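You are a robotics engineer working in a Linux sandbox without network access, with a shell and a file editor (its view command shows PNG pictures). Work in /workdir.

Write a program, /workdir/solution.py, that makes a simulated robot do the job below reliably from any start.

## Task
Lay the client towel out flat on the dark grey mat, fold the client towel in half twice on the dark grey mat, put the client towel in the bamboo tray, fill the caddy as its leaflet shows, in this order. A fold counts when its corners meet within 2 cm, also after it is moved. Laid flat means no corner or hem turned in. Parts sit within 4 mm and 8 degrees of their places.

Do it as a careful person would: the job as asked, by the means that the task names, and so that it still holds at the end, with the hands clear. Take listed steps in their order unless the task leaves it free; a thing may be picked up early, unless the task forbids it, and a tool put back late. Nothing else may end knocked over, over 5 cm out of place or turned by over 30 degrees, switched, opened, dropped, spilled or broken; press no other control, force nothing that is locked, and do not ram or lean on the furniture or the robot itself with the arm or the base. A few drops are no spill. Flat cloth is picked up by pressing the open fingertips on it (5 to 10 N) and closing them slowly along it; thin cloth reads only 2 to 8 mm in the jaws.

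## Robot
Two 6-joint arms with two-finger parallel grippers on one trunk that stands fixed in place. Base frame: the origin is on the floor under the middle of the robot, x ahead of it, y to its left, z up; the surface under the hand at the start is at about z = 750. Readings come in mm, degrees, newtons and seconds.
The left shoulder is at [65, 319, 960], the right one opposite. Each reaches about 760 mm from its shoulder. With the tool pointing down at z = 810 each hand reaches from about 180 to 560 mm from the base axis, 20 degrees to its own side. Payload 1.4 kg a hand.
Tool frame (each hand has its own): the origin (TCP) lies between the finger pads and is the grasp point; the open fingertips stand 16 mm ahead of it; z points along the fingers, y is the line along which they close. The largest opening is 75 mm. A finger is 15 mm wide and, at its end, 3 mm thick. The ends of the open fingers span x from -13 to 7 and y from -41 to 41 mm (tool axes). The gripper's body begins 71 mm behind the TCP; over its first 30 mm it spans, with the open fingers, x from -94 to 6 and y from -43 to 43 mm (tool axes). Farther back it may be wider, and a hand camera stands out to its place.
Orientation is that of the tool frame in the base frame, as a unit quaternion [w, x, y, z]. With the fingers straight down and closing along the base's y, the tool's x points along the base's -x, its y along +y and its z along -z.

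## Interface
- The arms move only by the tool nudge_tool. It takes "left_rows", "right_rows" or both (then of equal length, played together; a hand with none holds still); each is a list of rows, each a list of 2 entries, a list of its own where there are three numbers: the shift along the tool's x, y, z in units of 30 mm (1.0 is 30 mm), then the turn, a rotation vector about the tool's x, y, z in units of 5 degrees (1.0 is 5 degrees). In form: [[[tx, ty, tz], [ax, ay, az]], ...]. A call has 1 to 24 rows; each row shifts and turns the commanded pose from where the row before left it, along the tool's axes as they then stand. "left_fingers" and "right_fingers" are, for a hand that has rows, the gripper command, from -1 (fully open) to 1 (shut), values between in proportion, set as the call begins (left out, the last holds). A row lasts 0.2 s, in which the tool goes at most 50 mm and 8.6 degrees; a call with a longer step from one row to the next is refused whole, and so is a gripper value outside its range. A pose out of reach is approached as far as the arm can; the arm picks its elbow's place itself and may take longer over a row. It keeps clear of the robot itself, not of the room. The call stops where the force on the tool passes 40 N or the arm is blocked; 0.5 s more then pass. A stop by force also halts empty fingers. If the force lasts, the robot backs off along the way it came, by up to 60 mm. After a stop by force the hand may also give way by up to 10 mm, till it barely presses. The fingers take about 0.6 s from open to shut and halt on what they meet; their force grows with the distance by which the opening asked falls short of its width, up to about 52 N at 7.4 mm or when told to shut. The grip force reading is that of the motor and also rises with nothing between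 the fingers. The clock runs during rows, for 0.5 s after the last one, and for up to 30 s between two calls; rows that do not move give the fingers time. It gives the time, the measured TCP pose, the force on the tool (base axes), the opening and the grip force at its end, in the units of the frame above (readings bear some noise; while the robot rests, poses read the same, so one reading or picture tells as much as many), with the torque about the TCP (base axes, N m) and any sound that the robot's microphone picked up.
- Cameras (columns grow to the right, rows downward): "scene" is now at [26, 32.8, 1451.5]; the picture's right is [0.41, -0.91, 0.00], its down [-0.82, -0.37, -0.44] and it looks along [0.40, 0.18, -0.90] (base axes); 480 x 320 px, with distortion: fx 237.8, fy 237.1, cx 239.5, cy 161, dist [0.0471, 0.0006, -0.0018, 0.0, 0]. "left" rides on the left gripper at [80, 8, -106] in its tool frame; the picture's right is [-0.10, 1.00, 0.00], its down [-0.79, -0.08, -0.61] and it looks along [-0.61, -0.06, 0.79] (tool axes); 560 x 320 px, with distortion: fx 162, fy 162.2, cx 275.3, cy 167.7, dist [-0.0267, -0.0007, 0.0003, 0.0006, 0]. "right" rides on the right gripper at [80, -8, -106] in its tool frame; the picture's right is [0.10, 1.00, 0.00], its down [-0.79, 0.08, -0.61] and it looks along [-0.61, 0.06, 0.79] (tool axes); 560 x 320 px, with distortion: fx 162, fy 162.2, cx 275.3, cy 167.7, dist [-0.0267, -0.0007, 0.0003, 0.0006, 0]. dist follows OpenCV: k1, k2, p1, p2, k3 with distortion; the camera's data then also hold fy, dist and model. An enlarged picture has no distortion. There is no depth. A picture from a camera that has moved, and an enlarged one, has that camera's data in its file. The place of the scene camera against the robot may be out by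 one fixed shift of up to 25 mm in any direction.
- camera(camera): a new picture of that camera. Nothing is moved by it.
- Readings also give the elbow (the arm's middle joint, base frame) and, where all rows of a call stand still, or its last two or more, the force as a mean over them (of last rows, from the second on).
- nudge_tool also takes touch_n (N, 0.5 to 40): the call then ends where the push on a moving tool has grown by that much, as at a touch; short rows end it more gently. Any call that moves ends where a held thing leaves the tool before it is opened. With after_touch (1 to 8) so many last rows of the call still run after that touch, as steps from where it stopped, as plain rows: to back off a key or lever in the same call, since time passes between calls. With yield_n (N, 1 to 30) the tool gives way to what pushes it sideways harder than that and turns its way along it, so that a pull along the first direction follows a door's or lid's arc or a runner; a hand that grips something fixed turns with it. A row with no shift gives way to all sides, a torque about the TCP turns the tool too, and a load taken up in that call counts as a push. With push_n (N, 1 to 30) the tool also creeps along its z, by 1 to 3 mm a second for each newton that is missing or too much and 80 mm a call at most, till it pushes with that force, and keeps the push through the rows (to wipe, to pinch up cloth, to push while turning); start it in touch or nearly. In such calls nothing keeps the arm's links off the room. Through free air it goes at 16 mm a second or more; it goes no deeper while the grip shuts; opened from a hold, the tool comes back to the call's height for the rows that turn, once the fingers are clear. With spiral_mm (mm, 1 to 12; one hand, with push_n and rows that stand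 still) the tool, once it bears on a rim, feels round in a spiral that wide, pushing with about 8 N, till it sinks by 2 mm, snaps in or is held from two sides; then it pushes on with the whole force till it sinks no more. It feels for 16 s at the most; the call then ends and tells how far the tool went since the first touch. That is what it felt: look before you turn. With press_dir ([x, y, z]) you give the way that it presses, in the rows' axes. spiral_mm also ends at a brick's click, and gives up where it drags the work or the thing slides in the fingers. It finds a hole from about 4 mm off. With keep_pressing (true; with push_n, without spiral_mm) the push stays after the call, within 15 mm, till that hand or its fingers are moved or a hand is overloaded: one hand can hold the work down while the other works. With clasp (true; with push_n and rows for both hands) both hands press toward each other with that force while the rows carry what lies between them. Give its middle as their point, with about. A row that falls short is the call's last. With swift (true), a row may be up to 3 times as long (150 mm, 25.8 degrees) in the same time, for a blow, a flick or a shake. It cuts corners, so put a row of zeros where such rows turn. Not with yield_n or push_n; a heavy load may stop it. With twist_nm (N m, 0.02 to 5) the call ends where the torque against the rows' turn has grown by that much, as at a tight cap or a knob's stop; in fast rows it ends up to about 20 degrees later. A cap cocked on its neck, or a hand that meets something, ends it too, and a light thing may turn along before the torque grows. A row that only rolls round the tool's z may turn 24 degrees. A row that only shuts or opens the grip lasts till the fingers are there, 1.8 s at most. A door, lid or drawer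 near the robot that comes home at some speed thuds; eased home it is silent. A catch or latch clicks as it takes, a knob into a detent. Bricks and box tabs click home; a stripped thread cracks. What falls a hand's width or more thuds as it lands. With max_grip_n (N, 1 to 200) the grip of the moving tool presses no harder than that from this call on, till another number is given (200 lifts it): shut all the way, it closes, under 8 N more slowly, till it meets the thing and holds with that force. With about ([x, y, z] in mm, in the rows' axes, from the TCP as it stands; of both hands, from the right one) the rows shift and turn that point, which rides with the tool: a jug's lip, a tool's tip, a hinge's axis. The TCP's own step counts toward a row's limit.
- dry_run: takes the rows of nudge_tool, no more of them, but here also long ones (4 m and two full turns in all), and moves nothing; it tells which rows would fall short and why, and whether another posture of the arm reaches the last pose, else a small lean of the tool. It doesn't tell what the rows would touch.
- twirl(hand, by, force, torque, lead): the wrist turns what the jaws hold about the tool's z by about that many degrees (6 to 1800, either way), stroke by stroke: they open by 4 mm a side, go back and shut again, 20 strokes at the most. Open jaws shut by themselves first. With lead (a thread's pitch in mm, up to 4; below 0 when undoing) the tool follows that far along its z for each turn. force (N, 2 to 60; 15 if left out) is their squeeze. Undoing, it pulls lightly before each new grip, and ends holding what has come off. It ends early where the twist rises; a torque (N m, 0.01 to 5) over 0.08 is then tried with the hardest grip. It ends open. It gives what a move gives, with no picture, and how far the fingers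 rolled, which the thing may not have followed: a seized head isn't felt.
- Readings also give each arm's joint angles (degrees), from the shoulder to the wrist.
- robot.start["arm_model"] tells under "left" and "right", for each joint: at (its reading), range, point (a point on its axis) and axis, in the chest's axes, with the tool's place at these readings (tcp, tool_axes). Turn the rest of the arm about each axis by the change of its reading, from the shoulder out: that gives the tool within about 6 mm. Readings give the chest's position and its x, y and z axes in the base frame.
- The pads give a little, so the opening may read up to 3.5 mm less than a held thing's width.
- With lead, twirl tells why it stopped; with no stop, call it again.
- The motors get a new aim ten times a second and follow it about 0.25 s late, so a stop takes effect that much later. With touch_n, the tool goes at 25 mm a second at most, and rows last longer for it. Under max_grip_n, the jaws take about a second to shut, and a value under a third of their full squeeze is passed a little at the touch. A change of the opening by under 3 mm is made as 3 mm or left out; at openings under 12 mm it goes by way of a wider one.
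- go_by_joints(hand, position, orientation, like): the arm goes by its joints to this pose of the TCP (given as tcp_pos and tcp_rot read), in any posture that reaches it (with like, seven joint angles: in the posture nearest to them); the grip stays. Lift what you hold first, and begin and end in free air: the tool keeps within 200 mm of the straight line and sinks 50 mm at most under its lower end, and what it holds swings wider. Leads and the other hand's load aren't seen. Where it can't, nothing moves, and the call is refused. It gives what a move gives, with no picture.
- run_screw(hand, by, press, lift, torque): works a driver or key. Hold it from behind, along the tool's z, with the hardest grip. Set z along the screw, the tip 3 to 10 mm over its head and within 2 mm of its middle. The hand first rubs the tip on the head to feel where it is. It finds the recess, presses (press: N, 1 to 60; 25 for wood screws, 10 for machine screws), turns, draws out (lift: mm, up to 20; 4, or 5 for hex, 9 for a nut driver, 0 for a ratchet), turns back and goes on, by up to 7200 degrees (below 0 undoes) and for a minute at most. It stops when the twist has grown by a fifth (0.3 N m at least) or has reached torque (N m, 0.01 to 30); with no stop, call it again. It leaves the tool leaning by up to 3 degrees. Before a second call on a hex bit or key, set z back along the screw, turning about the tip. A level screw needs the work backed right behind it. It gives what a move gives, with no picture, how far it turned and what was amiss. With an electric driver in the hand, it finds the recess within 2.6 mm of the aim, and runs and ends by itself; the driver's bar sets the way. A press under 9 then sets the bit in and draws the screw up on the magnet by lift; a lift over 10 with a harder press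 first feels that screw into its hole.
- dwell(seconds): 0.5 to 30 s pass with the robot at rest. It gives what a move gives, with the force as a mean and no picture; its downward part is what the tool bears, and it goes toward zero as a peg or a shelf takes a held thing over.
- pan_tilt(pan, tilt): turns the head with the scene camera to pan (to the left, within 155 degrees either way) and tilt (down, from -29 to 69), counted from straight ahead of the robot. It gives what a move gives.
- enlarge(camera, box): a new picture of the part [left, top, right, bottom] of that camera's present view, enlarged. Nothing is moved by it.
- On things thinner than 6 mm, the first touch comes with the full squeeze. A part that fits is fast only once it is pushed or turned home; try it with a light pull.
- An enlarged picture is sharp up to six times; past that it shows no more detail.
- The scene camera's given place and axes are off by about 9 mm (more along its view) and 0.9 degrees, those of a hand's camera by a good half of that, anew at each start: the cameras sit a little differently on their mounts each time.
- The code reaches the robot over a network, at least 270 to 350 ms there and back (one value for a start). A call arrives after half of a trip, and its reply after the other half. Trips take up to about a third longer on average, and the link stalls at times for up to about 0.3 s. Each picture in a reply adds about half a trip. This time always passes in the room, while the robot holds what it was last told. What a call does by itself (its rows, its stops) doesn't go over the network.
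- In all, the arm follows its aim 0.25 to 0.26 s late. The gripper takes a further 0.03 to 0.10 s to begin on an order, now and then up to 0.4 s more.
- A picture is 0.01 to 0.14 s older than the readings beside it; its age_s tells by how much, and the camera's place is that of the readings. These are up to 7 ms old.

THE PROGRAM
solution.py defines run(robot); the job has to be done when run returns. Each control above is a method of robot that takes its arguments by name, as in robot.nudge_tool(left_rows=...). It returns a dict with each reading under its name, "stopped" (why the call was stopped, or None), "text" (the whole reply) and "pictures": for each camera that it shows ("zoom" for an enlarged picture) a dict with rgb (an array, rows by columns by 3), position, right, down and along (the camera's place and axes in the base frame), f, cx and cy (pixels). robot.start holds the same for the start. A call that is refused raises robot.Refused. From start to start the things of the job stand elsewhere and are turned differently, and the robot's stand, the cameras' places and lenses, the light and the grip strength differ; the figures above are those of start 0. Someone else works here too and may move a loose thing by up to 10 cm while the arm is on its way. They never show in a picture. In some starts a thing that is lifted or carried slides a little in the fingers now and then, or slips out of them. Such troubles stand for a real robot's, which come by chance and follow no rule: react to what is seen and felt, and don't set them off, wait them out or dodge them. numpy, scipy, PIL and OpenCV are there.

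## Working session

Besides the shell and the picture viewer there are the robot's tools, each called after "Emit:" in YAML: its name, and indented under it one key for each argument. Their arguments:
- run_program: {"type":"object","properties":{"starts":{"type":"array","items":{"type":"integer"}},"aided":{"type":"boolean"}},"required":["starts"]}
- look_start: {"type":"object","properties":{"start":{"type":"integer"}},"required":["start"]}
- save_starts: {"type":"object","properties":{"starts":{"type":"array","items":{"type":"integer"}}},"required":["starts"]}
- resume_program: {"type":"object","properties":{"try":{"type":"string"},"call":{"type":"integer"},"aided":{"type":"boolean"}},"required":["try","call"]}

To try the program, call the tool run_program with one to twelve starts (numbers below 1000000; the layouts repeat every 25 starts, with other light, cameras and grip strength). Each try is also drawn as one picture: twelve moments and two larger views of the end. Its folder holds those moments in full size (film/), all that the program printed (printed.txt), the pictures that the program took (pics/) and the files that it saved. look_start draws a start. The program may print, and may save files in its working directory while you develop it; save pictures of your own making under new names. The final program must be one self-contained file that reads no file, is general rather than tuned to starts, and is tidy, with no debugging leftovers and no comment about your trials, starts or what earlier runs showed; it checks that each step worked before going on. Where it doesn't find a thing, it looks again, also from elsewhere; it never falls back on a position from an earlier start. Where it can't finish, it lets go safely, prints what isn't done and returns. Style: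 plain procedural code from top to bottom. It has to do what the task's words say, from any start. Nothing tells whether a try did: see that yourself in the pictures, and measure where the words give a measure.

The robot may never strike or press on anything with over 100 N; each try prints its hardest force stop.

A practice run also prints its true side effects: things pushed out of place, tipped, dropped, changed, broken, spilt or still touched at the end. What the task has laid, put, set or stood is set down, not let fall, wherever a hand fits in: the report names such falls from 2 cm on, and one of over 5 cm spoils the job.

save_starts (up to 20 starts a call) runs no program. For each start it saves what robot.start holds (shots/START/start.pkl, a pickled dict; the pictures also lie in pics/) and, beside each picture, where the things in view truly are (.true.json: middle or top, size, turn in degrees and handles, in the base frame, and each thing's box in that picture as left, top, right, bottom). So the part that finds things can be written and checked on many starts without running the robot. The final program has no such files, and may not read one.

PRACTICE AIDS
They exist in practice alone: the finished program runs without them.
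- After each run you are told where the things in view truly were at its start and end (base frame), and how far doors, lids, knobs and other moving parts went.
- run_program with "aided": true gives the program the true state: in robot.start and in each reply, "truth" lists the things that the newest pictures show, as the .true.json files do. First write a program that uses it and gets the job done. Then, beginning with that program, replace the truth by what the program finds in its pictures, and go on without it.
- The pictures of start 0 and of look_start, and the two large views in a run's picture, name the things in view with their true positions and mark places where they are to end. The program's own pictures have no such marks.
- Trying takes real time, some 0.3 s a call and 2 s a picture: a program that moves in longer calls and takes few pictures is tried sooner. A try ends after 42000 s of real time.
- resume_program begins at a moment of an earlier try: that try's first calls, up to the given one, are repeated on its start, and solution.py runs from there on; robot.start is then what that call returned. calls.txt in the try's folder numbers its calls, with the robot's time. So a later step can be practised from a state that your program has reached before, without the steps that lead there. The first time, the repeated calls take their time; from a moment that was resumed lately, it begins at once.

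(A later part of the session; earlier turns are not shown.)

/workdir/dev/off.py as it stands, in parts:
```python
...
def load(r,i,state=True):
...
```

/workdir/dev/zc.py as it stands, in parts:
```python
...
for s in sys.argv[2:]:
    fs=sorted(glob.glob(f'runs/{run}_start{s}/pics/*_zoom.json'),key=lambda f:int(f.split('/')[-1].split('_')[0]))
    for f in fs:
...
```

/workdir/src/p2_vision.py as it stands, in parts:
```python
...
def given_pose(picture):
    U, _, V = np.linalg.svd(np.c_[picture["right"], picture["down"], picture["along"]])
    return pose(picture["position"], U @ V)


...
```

```bash
cd /workdir && sed -n '886,956p;1177,1512p' solution.py
```

```text
def towel_outline(view, z):
    """The towel's outline at a height, anticlockwise, with a point every mm."""
    origin = np.array([120, -520])
    ground = at_height(np.stack(np.meshgrid(np.arange(600), np.arange(1200), indexing="ij"), -1) + origin, z)
    mask = has_colour(sample(view["image"], project(view, ground)), "towel").astype(np.uint8)
    mask = biggest_patch(cv2.morphologyEx(mask, cv2.MORPH_OPEN, np.ones((3, 3), np.uint8)))
    if mask.sum() < 5000:
        raise Failed("the towel is not in sight")
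    rough = max(cv2.findContours(mask.astype(np.uint8), cv2.RETR_EXTERNAL, cv2.CHAIN_APPROX_NONE)[0], key=len)
    rough = gaussian_filter1d(rough[:, 0, ::-1] + origin + 0.0, 1.5, axis=0, mode="wrap")
    rough = rough if cv2.contourArea(rough.astype(np.float32), True) > 0 else rough[::-1]
    way = np.r_[0, np.cumsum(length(np.diff(rough, axis=0)))]
    return np.stack([np.interp(np.arange(way[-1]), way, values) for values in rough.T], 1)


def find_tips(outline, reach=35):
    """The outline's pointed places, each with its angle and the heading from there into the cloth."""
    before, after = (heading((np.roll(outline, shift_by, 0) - outline).T) for shift_by in (reach, -reach))
    angles = (before - after) % 360
    return [{"at": outline[k], "angle": angles[k], "inward": after[k] + angles[k] / 2}
            for k in np.flatnonzero((angles < 135) & (angles == minimum_filter1d(angles, int(1.75 * reach), mode="wrap")))]


def see_towel(z=TABLE_Z + 4, camera="scene"):
    view = look(camera)
    view = zoom(view, at_height(towel_outline(view, z)[::10, None] + 30 * SQUARE, z))
    outline = towel_outline(view, z)
    towel = {"view": view, "outline": outline, "tips": find_tips(outline),
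             "share": cv2.contourArea(outline.astype(np.float32)) / TOWEL_SIZE.prod()}
    return towel


def hem_share(view, a, b):
    """Along how much of the way from a to b a hem shows, on the table or on top of other cloth."""
    across = direction(heading(b - a) + 90)
    strip = np.linspace(a, b, int(length(b - a) / 2))[:, None] + np.arange(-32, 33)[:, None] * across
    colours = np.nan_to_num(sample(view["image"], project(view, at_height(strip, TABLE_Z + 6))))
    shade = np.log(colours[..., 1] + 0.05) + has_colour(colours, "towel")
    edge = np.minimum(abs(np.gradient(gaussian_filter1d(shade, 1.5, axis=0), axis=1)) / 0.025, 1)
    total = np.where(abs(np.arange(-32, 33)) < 10, 0.0, -99)
    for row in edge:
        total = row + np.maximum(total, maximum_filter1d(total, 3) - 0.2)
    return total[23:42].max() / len(edge)


def free_hems(towel):
    """The long hems that show, the fullest and cleanest first: a score, the right and left tips, and whether it is a far hem."""
    found = []
    for a, b in combinations(sorted(towel["tips"], key=lambda tip: length(tip["at"] - [60, -300])), 2):
        share = length(a["at"] - b["at"]) / TOWEL_SIZE[1]
        if 0.84 < share < 1.05:
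            oddness = sum(min(max(abs(tip["angle"] - 97) - 7, 0), abs(tip["angle"] - 55)) for tip in (a, b))
            far = (towel["outline"].mean(0) - a["at"]) @ direction(heading(b["at"] - a["at"]) + 90) > 0
            found.append((hem_share(towel["view"], a["at"], b["at"]) - 3 * max(1 - share, 0) - oddness / 200, a, b, far))
    return sorted(found, key=lambda hem: -hem[0])


def corners_of(outline):
    """The four corners of a towel that lies about square to the robot: near right, far right, far left, near left."""
    return outline[np.argmax(outline @ direction(frame_around(outline)[2] + np.array([-135, -45, 45, 135])), 0)]


def lies_flat(towel):
    """Whether the towel lies across the mat in its full size, with four square corners and straight hems."""
    corners = corners_of(towel["outline"])
    sides = length(np.roll(corners, -1, 0) - corners)
    square = [any(length(tip["at"] - corner) < 10 and 72 < tip["angle"] < 108 for tip in towel["tips"]) for corner in corners]
    dent = max(abs(cv2.pointPolygonTest(corners.astype(np.float32), point, True)) for point in towel["outline"][::3])
    return all(square) and all(sides > np.tile(TOWEL_SIZE - [10, 18], 2)) and dent < 15 and beyond_edge("mat", MAT_SIZE, corners).max() < 8


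def put_towel_down(trouble):
    """After a mishap: lay down on the mat what the hands still hold of the towel, and see that they are free of it."""
    hands = [hand for hand in SIDE if holds_cloth(hand) and fingertips(hand)[2] > TABLE_Z + 40]
    if hands:
        height = min(fingertips(hand)[2] for hand in hands) - TABLE_Z
        rows = {"right": work_edge() + 130, "left": work_edge() + 330}
        with suppress(Failed):
            move({hand: [aloft(hand, (x, rows[hand]), z, 20) for x, z in ((400, min(height, 350)), (280, 25))] for hand in hands}, step=16)
    back_off(trouble)
    wipe_off()


def spread_towel():
    """Lay the towel out anew until it lies flat on the mat. Gives it as it is seen there."""
    hem_tries, ridge_tries, mishaps = 0, 0, 0
    for lays in range(22):
        park()
        towel = see_towel()
        if lays and lies_flat(towel):
            return towel
        hems = free_hems(towel) if towel["share"] > (0.7 if hem_tries else 0.35) and hem_tries < 6 else []
        hem_tries = hem_tries + 1 if hems and hems[0][0] > 0.3 else 0
        try:
            if not hem_tries:
                spread_by_diagonal(towel, mishaps)
                continue
            _, right, left, far = max(hems, key=lambda hem: hem[0] + 0.3 * hem[3])
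            by_ridge = far and towel["share"] > (0.7, 0.95, np.inf)[ridge_tries]
            poses = ridge_poses(towel["outline"], right["at"], left["at"]) if by_ridge else None
            ridge_tries = ridge_tries + 1 if poses else 0
            if poses:
                spread_by_hem(poses)
            else:
                spread_by_corners(right, left)
        except Failed as trouble:
            hem_tries, mishaps = 2 * hem_tries, mishaps + 1
            put_towel_down(trouble)
    raise Failed("the towel does not lie flat")


def frame_around(outline):
    """The middle, the size (across, along) and the yaw of the towel, where it lies about square to the robot."""
    yaw = (cv2.minAreaRect(outline.astype(np.float32))[2] + 45) % 90 - 45
    axes = direction(yaw + np.array([0, 90]))
    local = outline @ axes
    return axes @ (local.min(0) + local.max(0)) / 2, np.ptp(local, axis=0), yaw


def see_folded(times):
    """The towel on the mat, once it is seen to have the size that so many folds leave."""
    park()
    towel = see_towel(TABLE_Z + 6 * times)
    excess = frame_around(towel["outline"])[1] - TOWEL_SIZE / [2, times]
    if excess.min() < -15 or any(excess > ([26, 32] if times == 1 else [50, 45])) or towel["share"] * times < 0.45:
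        raise Failed("the fold came out crooked")
    return towel


def off_middle(hand):
    """How far beyond the middle of its short hem a hand has pinched the towel; more than a little if one finger has slid."""
    view = look(hand)
    view["image"][gripper_mask(view)] = (0, 0.6, 0.5)  # the towel goes on under the fingers
    outline = towel_outline(view, TABLE_Z + 4)
    corners = outline[np.argmax(outline @ direction(SIDE[hand] * np.array([130, 50])), 0)]
    near, far = length(corners - fingertips(hand)[:2])
    return (near - far) / 2


def pinch_middle(hand, T):
    for _ in range(3):
        pinch(hand, T, 60)
        check_hold([hand])
        miss = off_middle(hand)
        if -5 < miss < 7:
            return
        smooth_down([hand], 70)
        T = shifted(T, [-np.clip(0.6 * miss, -10, 10), 0, 0])
    raise Failed("the %s hand does not get the middle of its hem" % hand)


def fold_lengthwise(towel):
    """Lift the towel by the middles of its short hems, so that its halves hang together, and lay it down open side first."""
    corners = corners_of(towel["outline"])
    near, far = corners[[0, 3]], corners[[1, 2]]
    middles = near + (TOWEL_SIZE[0] / 2 - 1.5) * unit(far - near)
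    along = heading(middles[1] - middles[0])
    spots = [edge_point(towel["outline"], middle, inward) + 22 * direction(inward) for middle, inward in zip(middles, (along, along + 180))]
    plans = {hand: plan_pinch(hand, spot, along, end, 90 - along, 0)
             for hand, spot, end in zip(("right", "left"), spots, across_mat(50, 22, length(spots[1] - spots[0])))}
    for hand, (first, _) in plans.items():
        pinch_middle(hand, first)
    lay_out({hand: last for hand, (_, last) in plans.items()}, [(-202, 135), (-100, 105), (-60, 50), (-20, 20), (0, 12)])
    let_go(list(plans), 50)


def end_of(strip, sign):
    """A point on the right (sign -1) or left (1) end of the folded towel, some way in from its open side; and its yaw."""
    outline = strip["outline"]
    corner = outline[np.argmax(outline @ [-1, sign])]
    edge = outline[(abs(outline[:, 0] - corner[0]) < 25) & (abs(sign * (corner[1] - outline[:, 1]) - 70) < 50)]
    if len(edge) < 50:
        raise Failed("the folded towel has no straight side")
    slope, base = np.polyfit(edge[:, 1], edge[:, 0], 1)
    yaw = -np.degrees(np.arctan(slope))
    axes = direction(yaw + np.array([0, 90]))
    local, depth = outline @ axes, base * axes[0, 0] + 55
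    return axes @ [depth, sign * (sign * local[abs(local[:, 0] - depth + 15) < 25, 1]).max()], yaw


def fold_crosswise(strip):
    """Pinch the strip's right end and turn it over on to the left end like a page. The opening fingers stroke it out."""
    start, yaw = end_of(strip, -1)
    way = direction(yaw + 90)
    pinch("left", aloft("left", start + 40 * way, 0, yaw))
    move({"left": [aloft("left", start + far * way, height, yaw) for far, height in ((45, 40), (85, 100), (150, 122), (185, 122))]}, step=14)
    check_hold(["left"])
    end, yaw = end_of(see_towel(TABLE_Z + 7, "left"), 1)
    end += 7.5 * direction(yaw - 100)  # the inner layer reaches farther than the pinched one, and must not hide those below
    way = direction(yaw + 90)
    move({"left": [aloft("left", end - short * way, height, yaw) for short, height in ((139, 95), (99, 58), (84, 30))]}, step=14, soft=True)
    settle(["left"], 2)
    check_hold(["left"])
    shift(["left"], at_height(32 * way, 0), step=11, width=75, hold=2)
    shift(["left"], at_height(45 * way, 4), step=8)
    move({"left": [aloft("left", end - short * way, 70, yaw) for short in (10, 138)]}, step=25)
    move({"left": aloft("left", end - 138 * way, 27, yaw)}, width=0, soft=True)
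    settle(["left"])
    move({"left": [aloft("left", end - short * way, height, yaw) for short, height in ((60, 27), (20, 50))]}, step=8)
    lift_off(["left"])


def pinch_top_layer(hand, spot, yaw, tries):
    """Pinch up the folded towel's top layer alone. Every try in vain disturbs the layers below."""
    width = 34
    for deeper in (0, 4, -4, 8, 12)[:tries]:
        pinch(hand, aloft(hand, spot + deeper * direction(yaw - 70), 0, yaw), width, 25, 3)
        if 2 < opening(hand) < 6:
            return
        wider = 4 if opening(hand) < 6 else -4
        smooth_down([hand], width, push=3)
        width += wider
    raise Failed("the towel's top layer could not be pinched")


def tug_top_layer(hand, corner, yaw, by):
    """Draw the top layer's corner along; the outer layer comes short by its longer way round the fold."""
    way = direction(yaw + 90)
    pinch_top_layer(hand, corner - 33 * way + 26 * direction(yaw), yaw, 3)
    shift([hand], 14 * UP, step=7)
    shift([hand], at_height(by + 4 * way, 0), step=5)
    smooth_down([hand], 36, 18 * way, 3)


def top_corner(view, corner, yaw, z):
    """The top layer's corner: the innermost place from which two thin edges run, across and along the folded towel."""
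    across, along = np.arange(-20, 75, 0.5), np.arange(-20, 150, 0.5)
    ground = corner + np.stack(np.meshgrid(across, along, indexing="ij"), -1) @ direction(yaw - np.array([0, 90])).T
    red, green, _ = np.moveaxis(np.log(sample(view["image"], project(view, at_height(ground, z))) + 0.03), -1, 0)
    slopes = np.nan_to_num(np.stack(np.gradient(np.dstack([2 * (red - green), green]), axis=(0, 1)), -1))
    slopes = gaussian_filter(slopes, (0.6, 0.6, 0, 0)) - gaussian_filter(slopes, (1.3, 1.3, 0, 0))
    outer, inner, beyond = (np.roll(gaussian_filter(green, 4), -2 * mm, 1) for mm in (-5, 5, 22))
    slopes[maximum_filter1d(inner < np.minimum(outer, beyond) - 0.11, 7, 1)] = 0  # a ridge, with its dark flank, is no edge
    shares = np.zeros((2, *red.shape))
    for share, side in zip(shares, (0, 90)):
        for angle in side + np.arange(-28, 29, 4):
            ray = np.zeros((97, 97))
            ray[tuple(np.round(48 + np.arange(2, 46) * direction(angle)[:, None]).astype(int))] = 1
            edge = np.clip((length(slopes @ direction(angle + 90)) - length(slopes @ direction(angle))) / 0.025, 0, 1)
            np.maximum(share, cv2.filter2D(edge, -1, ray / ray.sum(), borderType=cv2.BORDER_CONSTANT), out=share)
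    found = shares.min(0) > 0.45
    if not found.any():
        raise Failed("the folded towel shows no corner")
    best = np.argmax((across[:, None] + along + 40 * shares.sum(0))[found])
    return ground[found][best] + 3 * direction(yaw + 135)


def see_corners(hand, near, yaw, z):
    """Look closely at the free corners of the towel folded at the height z: the top one first, then those that stand out below."""
    travel(hand, aloft(hand, near + 40 * direction(yaw + 35), z - TABLE_Z + 140, yaw), width=75, z=z + 150)
    view = look(hand)
    outline = towel_outline(view, z + 10)
    corner = outline[np.argmax(outline @ direction(yaw + 135))]
    view = zoom(view, at_height(corner + (SQUARE * [47, 85] + [27, 65]) @ direction(yaw - np.array([0, 90])).T, z + 18))
    outline = towel_outline(view, z + 10)
    tips = [tip["at"] for tip in find_tips(outline, 4) if length(tip["at"] - corner) < 40]
    outline = outline[length(outline - corner) < 45]
    corners = np.array([top_corner(view, corner, yaw, z + 23), *tips, *outline[np.argmax(outline @ direction(yaw + np.array([110, 160])), 0)]])
    return corners


def even_corners(hand, stack, z):
    """Tug at the top layer until the four corners meet, unless it cannot be pinched or the whole towel starts to slide."""
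    places, yaw, pinchable = [corners_of(stack["outline"])[-1]], frame_around(stack["outline"])[2], True
    for tugs, longest in enumerate((32, 20, 14, 12, 0)):
        corners = see_corners(hand, places[-1], yaw, z)
        places.append(corners[-1])
        gap = length(corners[:, None] - corners).max() + 4  # the tips show blunter than they are
        by = (corners[1:].min(0) + corners[1:].max(0)) / 2 + 3 * direction(yaw) - corners[0]
        may_tug = pinchable and longest and 5 < length(by) < 60 and length(places[-1] - places[1]) < 20
        if gap < CORNER_GAP - max(2 - tugs, 0) or not may_tug:
            break
        try:
            tug_top_layer(hand, corners[0], yaw, unit(by) * min(0.9 * length(by), longest))
        except Failed as trouble:
            pinchable = False
            back_off(trouble)
    if gap > CORNER_GAP:
        raise Failed("the towel's corners are %d mm apart" % gap)


def rim_grip(tray, z, inward=0, back=0):
    return leaning_pose(apply(flat_pose(tray, z), [-back, 3 + inward - TRAY_SIZE[1] / 2, 0]), tray[2], ahead=16)


def sight_tray():
    travel("right", rim_grip(S["tray"], TABLE_Z + 170, 70, 55), width=75)
    find_again(look("right"), "tray")


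def slide_tray(place, tolerance):
    """Take the tray by one of its long rims, and slide and turn it to a place. It turns most where it is farthest right."""
    S["regions"].pop("tray", None)
    for more in (0, 0, 5, 15, 20):
        sight_tray()
        if length((S["tray"] - place) * [1, 1, 2]) < tolerance + more:
            return
        move({"right": [rim_grip(S["tray"], TABLE_Z + z) for z in (60, 30)]}, width=32, soft=True)
        settle(["right"], 2)
        move({"right": rim_grip(S["tray"], TABLE_Z - 12)}, step=4, touch_n=6)
        z = fingertips("right")[2] + 3
        move({"right": rim_grip(S["tray"], z)}, width=0, hold=4, max_grip_n=200)
        if 1 < opening("right") < 15:
            way = place - S["tray"]
            places = [S["tray"] + way * [k, k, k + np.sign(way[1]) * k * (1 - k)] for k in np.linspace(0.1, 1, 10)]
            move({"right": [rim_grip(tray, z) for tray in places]}, step=14, hold=1)
            S["tray"] = np.array(place)
        let_go(["right"], 30)
    raise Failed("the tray could not be slid")


def make_room(tolerance):
    """Slide the tray off the mat for the time that the towel is spread, and turn it to take the folded towel lengthwise."""
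    slide_tray(np.array([S["mat"][0], work_edge() - 50 - TRAY_SIZE[0] / 2, 90]), tolerance)


def scoop_pose(xy, height, yaw, lean, width):
    """The tool leaning square to yaw with one finger over the other, the lower fingertip at xy and a height over the table."""
    T = leaning_pose(at_height(xy, TABLE_Z + height), yaw, lean * direction(yaw + 90), 16)
    return shifted(T, width / 2 * T[:3, 1])


def load_tray(stack):
    """Grip the folded towel by the bulge of its last fold, draw it over the tray's rim and set it down there."""
    middle, size, yaw = frame_around(stack["outline"])
    way = direction(yaw + 90)
    aside = size[0] / 2 - 30
    fold = middle - size[1] / 2 * way - aside * direction(yaw)
    travel("right", scoop_pose(fold - 25 * way, 60, yaw, 55, 55), width=55)
    locate_hand(look("right"))
    move({"right": scoop_pose(fold - 15 * way, 14, yaw, 55, 55)}, soft=True)
    settle(["right"], 2)
    move({"right": scoop_pose(fold - 15 * way, -12, yaw, 55, 55)}, step=4, touch_n=6)
    height = difference(scoop_pose(fold, 0, yaw, 55, 55), hand_pose("right"))[2]
    move({"right": [scoop_pose(fold + depth * way, height, yaw, 55, 55) for depth in (-15, 14)]}, step=5, hold=1)
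    for depth, width in ((15, 43), (22, 31), (29, 20), (35, 8)):
        move({"right": scoop_pose(fold + depth * way, height + 1, yaw, 55, width)}, width=width)
    shift(["right"], 0, hold=3, width=0, max_grip_n=200)
    check_hold(["right"])
    end = S["tray"][:2] - [aside + 11, 86]
    move({"right": [scoop_pose(fold + 15 * way, 45, yaw, 55, 8), scoop_pose(end + [0, 275], 48, 0, 50, 8),
                    scoop_pose(end + [0, 30], 45, 0, 50, 8), scoop_pose(end, 10, 0, 45, 8)]}, step=12, soft=True)
    check_hold(["right"])
    move({"right": scoop_pose(end, 10, 0, 45, 50)}, width=50, hold=1)
    move({"right": [scoop_pose(end - [0, 27], z, 0, 35, 50) for z in (16, 60)]}, step=8)
    lift_off(["right"])


def see_loaded():
    """The folded towel, once it is seen to lie inside the tray."""
    travel("right", tool_pose(at_height(S["tray"], 950), 0), width=75)
    stack = see_towel(TABLE_Z + 16, "right")
    if beyond_edge("tray", TRAY_SIZE, stack["outline"]).max() > 12:
        raise Failed("the towel does not lie inside the tray")
    return stack


def shake_out():
    """Lift a badly folded towel by its top layer alone, so that it falls open, and lay it on the mat."""
    park()
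    towel = see_towel(TABLE_Z + 10)
    if towel["share"] > 0.7:
        return
    middle, corner = towel["outline"].mean(0), corners_of(towel["outline"])[3]
    hand = "right" if corner[1] < 60 else "left"
    spot = corner + 60 * unit(middle - corner)
    pinch_top_layer(hand, spot, 0, 5)
    y = work_edge() + 170 + 70 * SIDE[hand]
    path = ((spot, 120), (middle, 470), ((340, y - 60), 470), ((360, y), 300), ((400, y + 130), 20))
    move({hand: [aloft(hand, xy, height, outward(hand, xy)) for xy, height in path]}, step=20)
    let_go([hand], 50)


def fold_towel_into_tray():
    for attempt in range(7):
        try:
            if attempt:
                shake_out()
            make_room(18)
            fold_lengthwise(spread_towel())
            fold_crosswise(see_folded(1))
            even_corners("left", see_folded(2), TABLE_Z)
            make_room(35)
            load_tray(see_folded(2))
            even_corners("right", see_loaded(), TRAY_FLOOR_Z)
            return
        except Failed as trouble:
            put_towel_down(trouble)
    raise Failed("the towel is not folded in the tray")


# ---------------------------------------------------------------- finding the caddy's parts

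PARTS = {  # in the leaflet's order: shape, colour of the lower and of the upper piece, hole
    "base coat": ("bottle", "white", "white", 0),
    "cherry polish": ("bottle", "red", "red", 1),
    "top coat": ("bottle", "black", "black", 2),
    "nail prep": ("bottle", "blue", "blue", 3),
    "brush": ("brush", "copper", "purple", 6),
    "hand cream": ("tube", "white", "towel", 5),
    "oil": ("bottle", "amber", "amber", 4),
}
PROFILES = {  # heights and radii; the upper piece begins at the fifth
    "bottle": np.array([[0, 0, 2, 36, 42, 43, 77.5, 78, 78], [0, 12.8, 14.5, 14.5, 9, 9.5, 7.9, 7.4, 0]]),
    "tube": np.array([[0, 0, 1.5, 21, 22, 24, 83, 85, 85], [0, 13.2, 14.5, 14.5, 14, 14, 12.6, 11, 0]]),
    "brush": np.array([[0, 0, 2, 25, 46, 63, 67, 76, 76], [0, 12.8, 14.4, 14.5, 10.7, 15.2, 15.2, 9, 0]]),
}
```

```bash
cd /workdir && cat > dev/stages.py <<'EOF'
import sys,glob,json,cv2,numpy as np
run=sys.argv[1]; out=sys.argv[2]; rows=[]
for s in sys.argv[3:]:
    fs=sorted(glob.glob(f'runs/{run}_start{s}/pics/*_zoom.json'),key=lambda f:int(f.split('/')[-1].split('_')[0]))
    scene=[];hand=[]
    for f in fs:
        j=json.load(open(f))
        m=cv2.imread(f[:-4]+'png'); h=cv2.cvtColor(m,cv2.COLOR_BGR2HSV)
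        sh=((abs(h[...,0].astype(int)-85)<14)&(h[...,1]>60)).mean()
        n=f.split('/')[-1].split('_')[0]
        if j['position'][2]>1200 and sh>0.15: scene.append((n,m))
        if j['position'][2]<=1200 and sh>0.2 and j['position'][2]>990 and j['f']>330: hand.append((n,m))
    row=[]
    for n,m in [scene[-4],scene[-3],scene[-1],hand[-1]]:
        k=min(330/m.shape[1],230/m.shape[0]); m=cv2.resize(m,None,fx=k,fy=k,interpolation=cv2.INTER_AREA)
        c=np.zeros((232,332,3),np.uint8); c[:m.shape[0],:m.shape[1]]=m
        cv2.putText(c,s+' '+n,(2,14),0,.5,(0,0,255)); row.append(c)
    rows.append(np.hstack(row))
cv2.imwrite(out,np.vstack(rows))
EOF
python3 dev/stages.py 099 my/stages_a.png 250 251 252 253 254 256; python3 dev/stages.py 099 my/stages_b.png 258 259 260 261 273 274
```

```text
(no output)
```

View /workdir/my/stages_a.png

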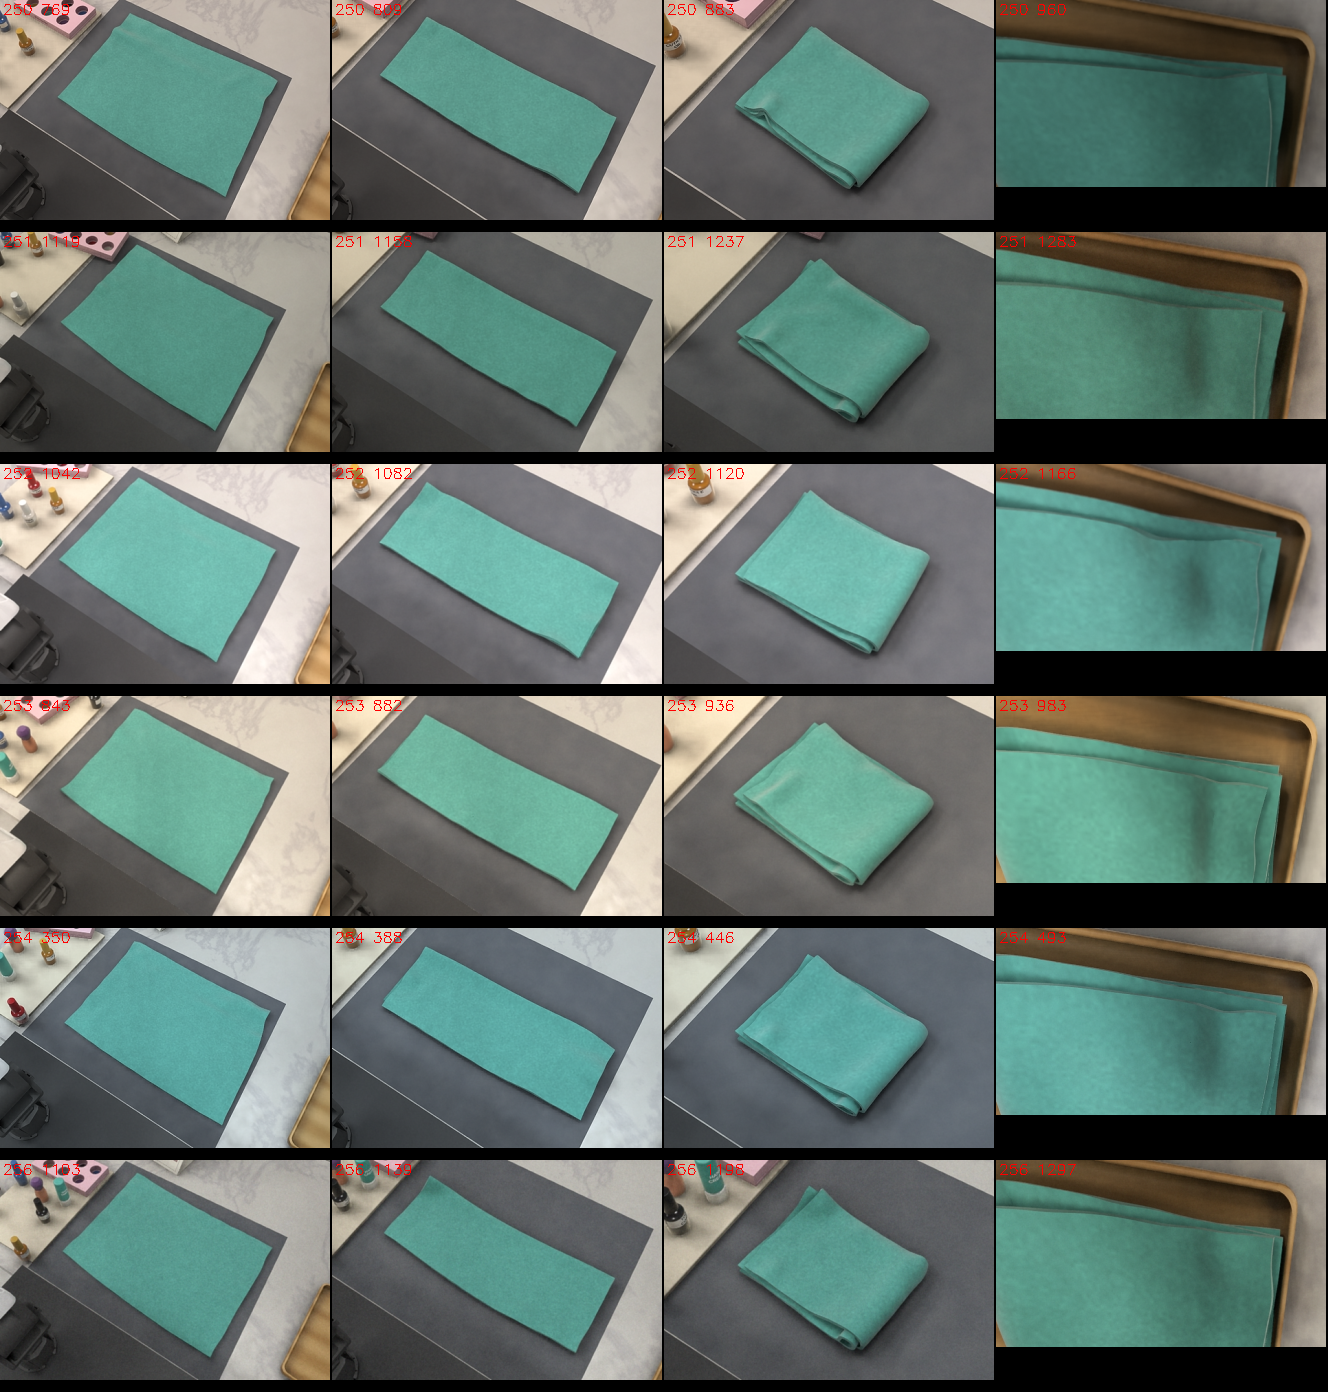

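View /workdir/my/stages_b.png

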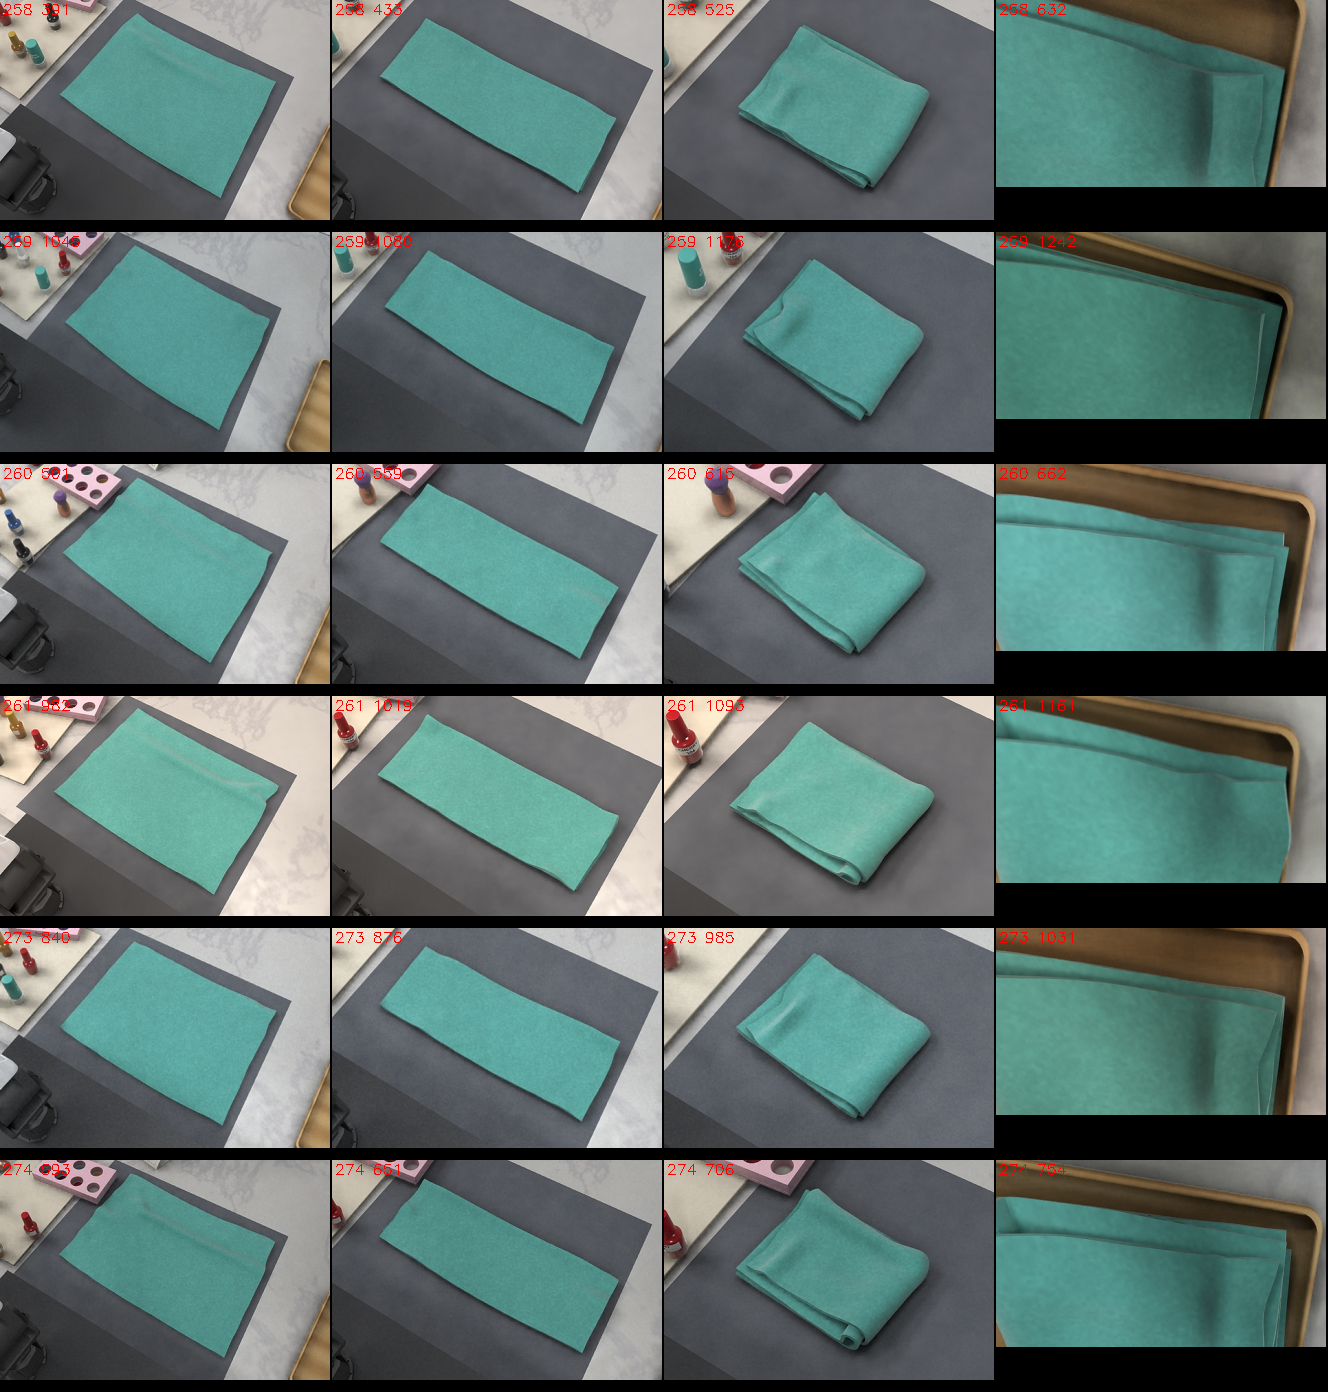

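```bash
cd /workdir && python3 - <<'EOF'
import glob,cv2,numpy as np
ims=[]
for s,n in ((250,769),(261,982)):
    f=glob.glob(f'runs/099_start{s}/pics/*{n}_zoom.png'); print(f)
    m=cv2.imread(f[0]); print(m.shape)
    k=1200/m.shape[1]; ims.append(cv2.resize(m,None,fx=k,fy=k,interpolation=cv2.INTER_CUBIC))
cv2.imwrite('my/flat_check.png',np.vstack(ims))
rows=[]
for s in (250,251,252,253,254,256,258,259,260,261,273,274):
    fs=sorted(glob.glob(f'runs/099_start{s}/pics/*_zoom.png'),key=lambda f:int(f.split('/')[-1].split('_')[0]))
    m=cv2.imread(fs[-1]); k=min(400/m.shape[1],280/m.shape[0]); m=cv2.resize(m,None,fx=k,fy=k,interpolation=cv2.INTER_AREA)
    c=np.zeros((282,402,3),np.uint8); c[:m.shape[0],:m.shape[1]]=m; cv2.putText(c,str(s),(2,16),0,.6,(0,0,255),2); rows.append(c)
cv2.imwrite('my/caddy_check.png',np.vstack([np.hstack(rows[i:i+3]) for i in range(0,12,3)]))
EOF
ls runs/099_start261/film; cmp solution.py runs/099_start261/solution.py && echo "same as tried"
```

```text
['runs/099_start250/pics/769_zoom.png']
(320, 480, 3)
['runs/099_start261/pics/982_zoom.png']
(320, 480, 3)
00_0s.png
01_130s.png
02_256s.png
03_550s.png
04_879s.png
05_1146s.png
06_1470s.png
07_1714s.png
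08_2016s.png
09_2243s.png
10_2525s.png
11_2873s.png
same as tried
```

View /workdir/my/flat_check.png

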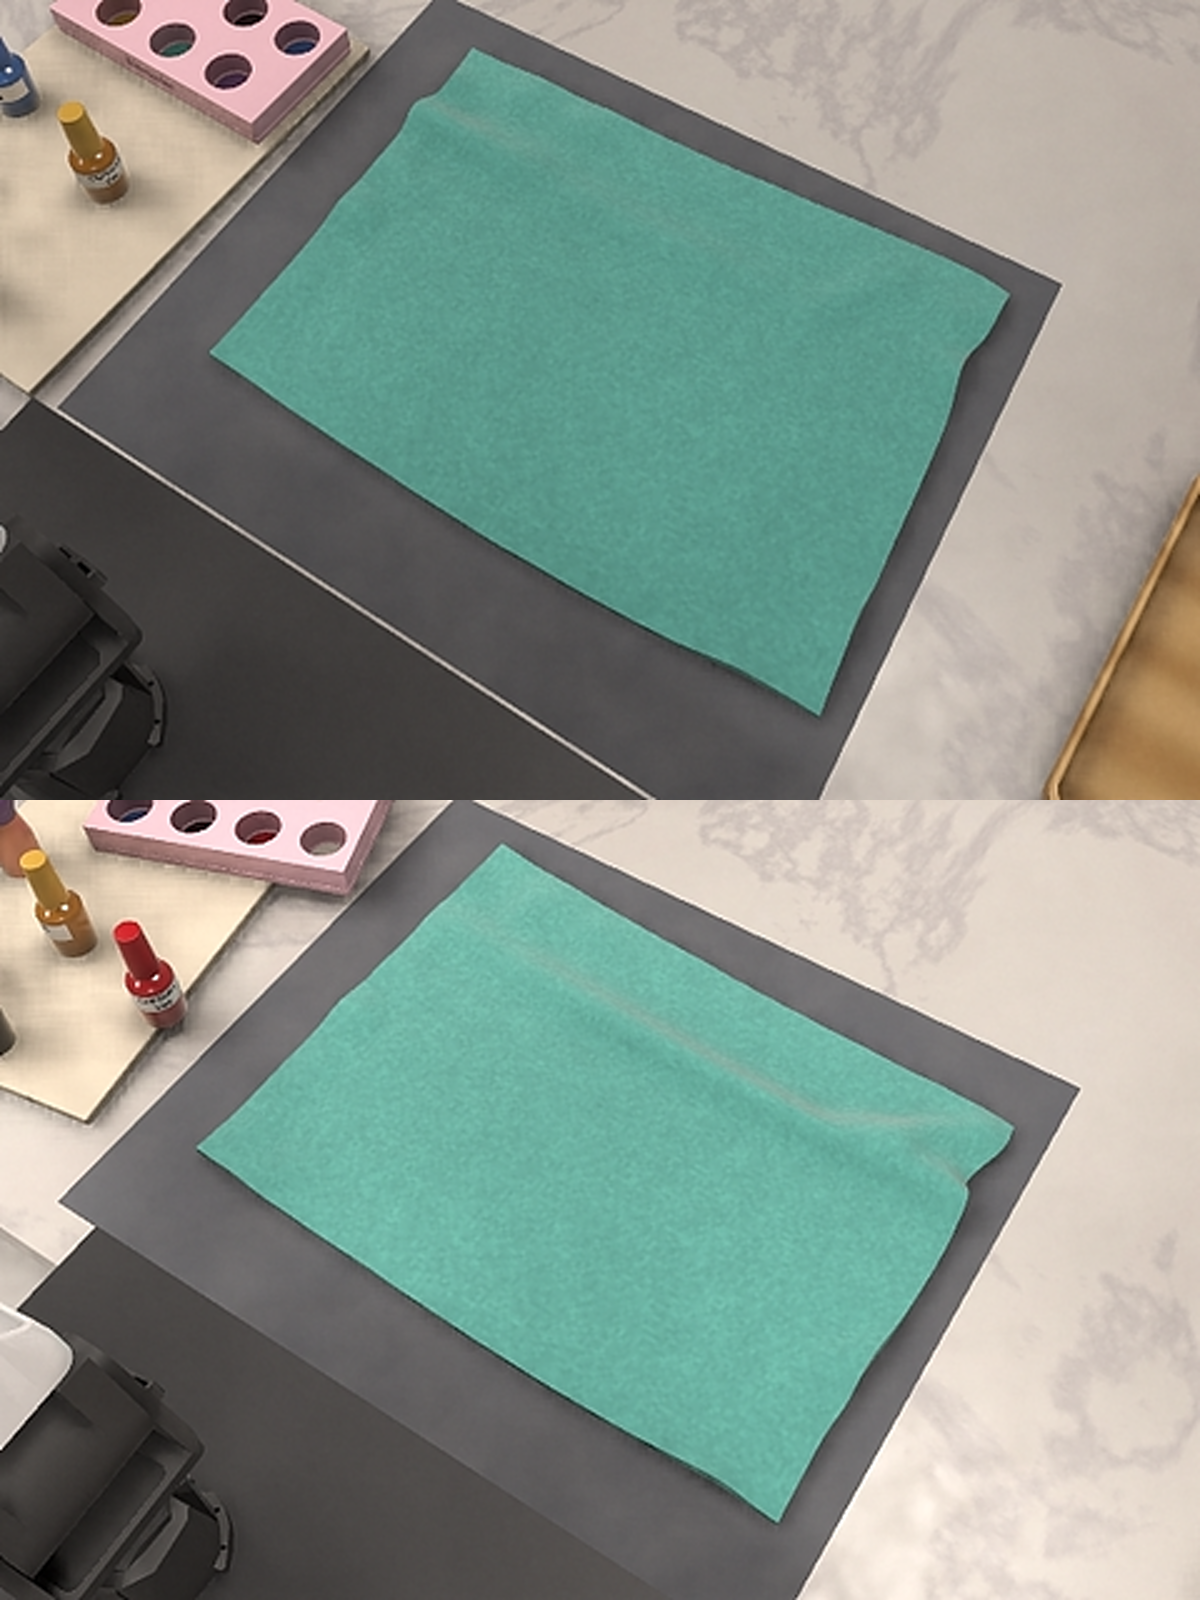

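View /workdir/my/caddy_check.png

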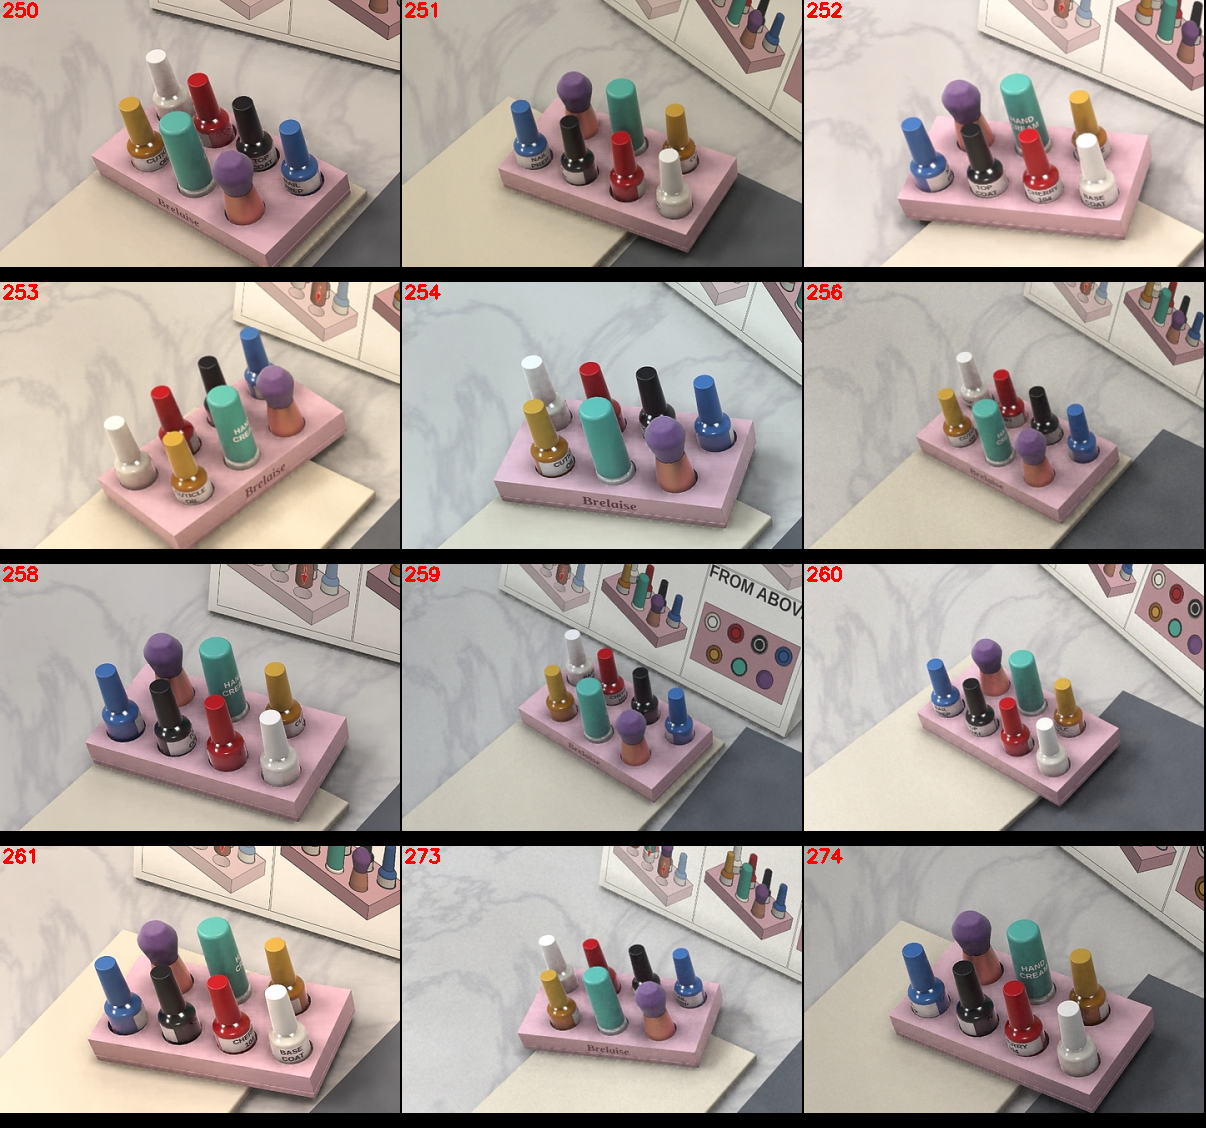

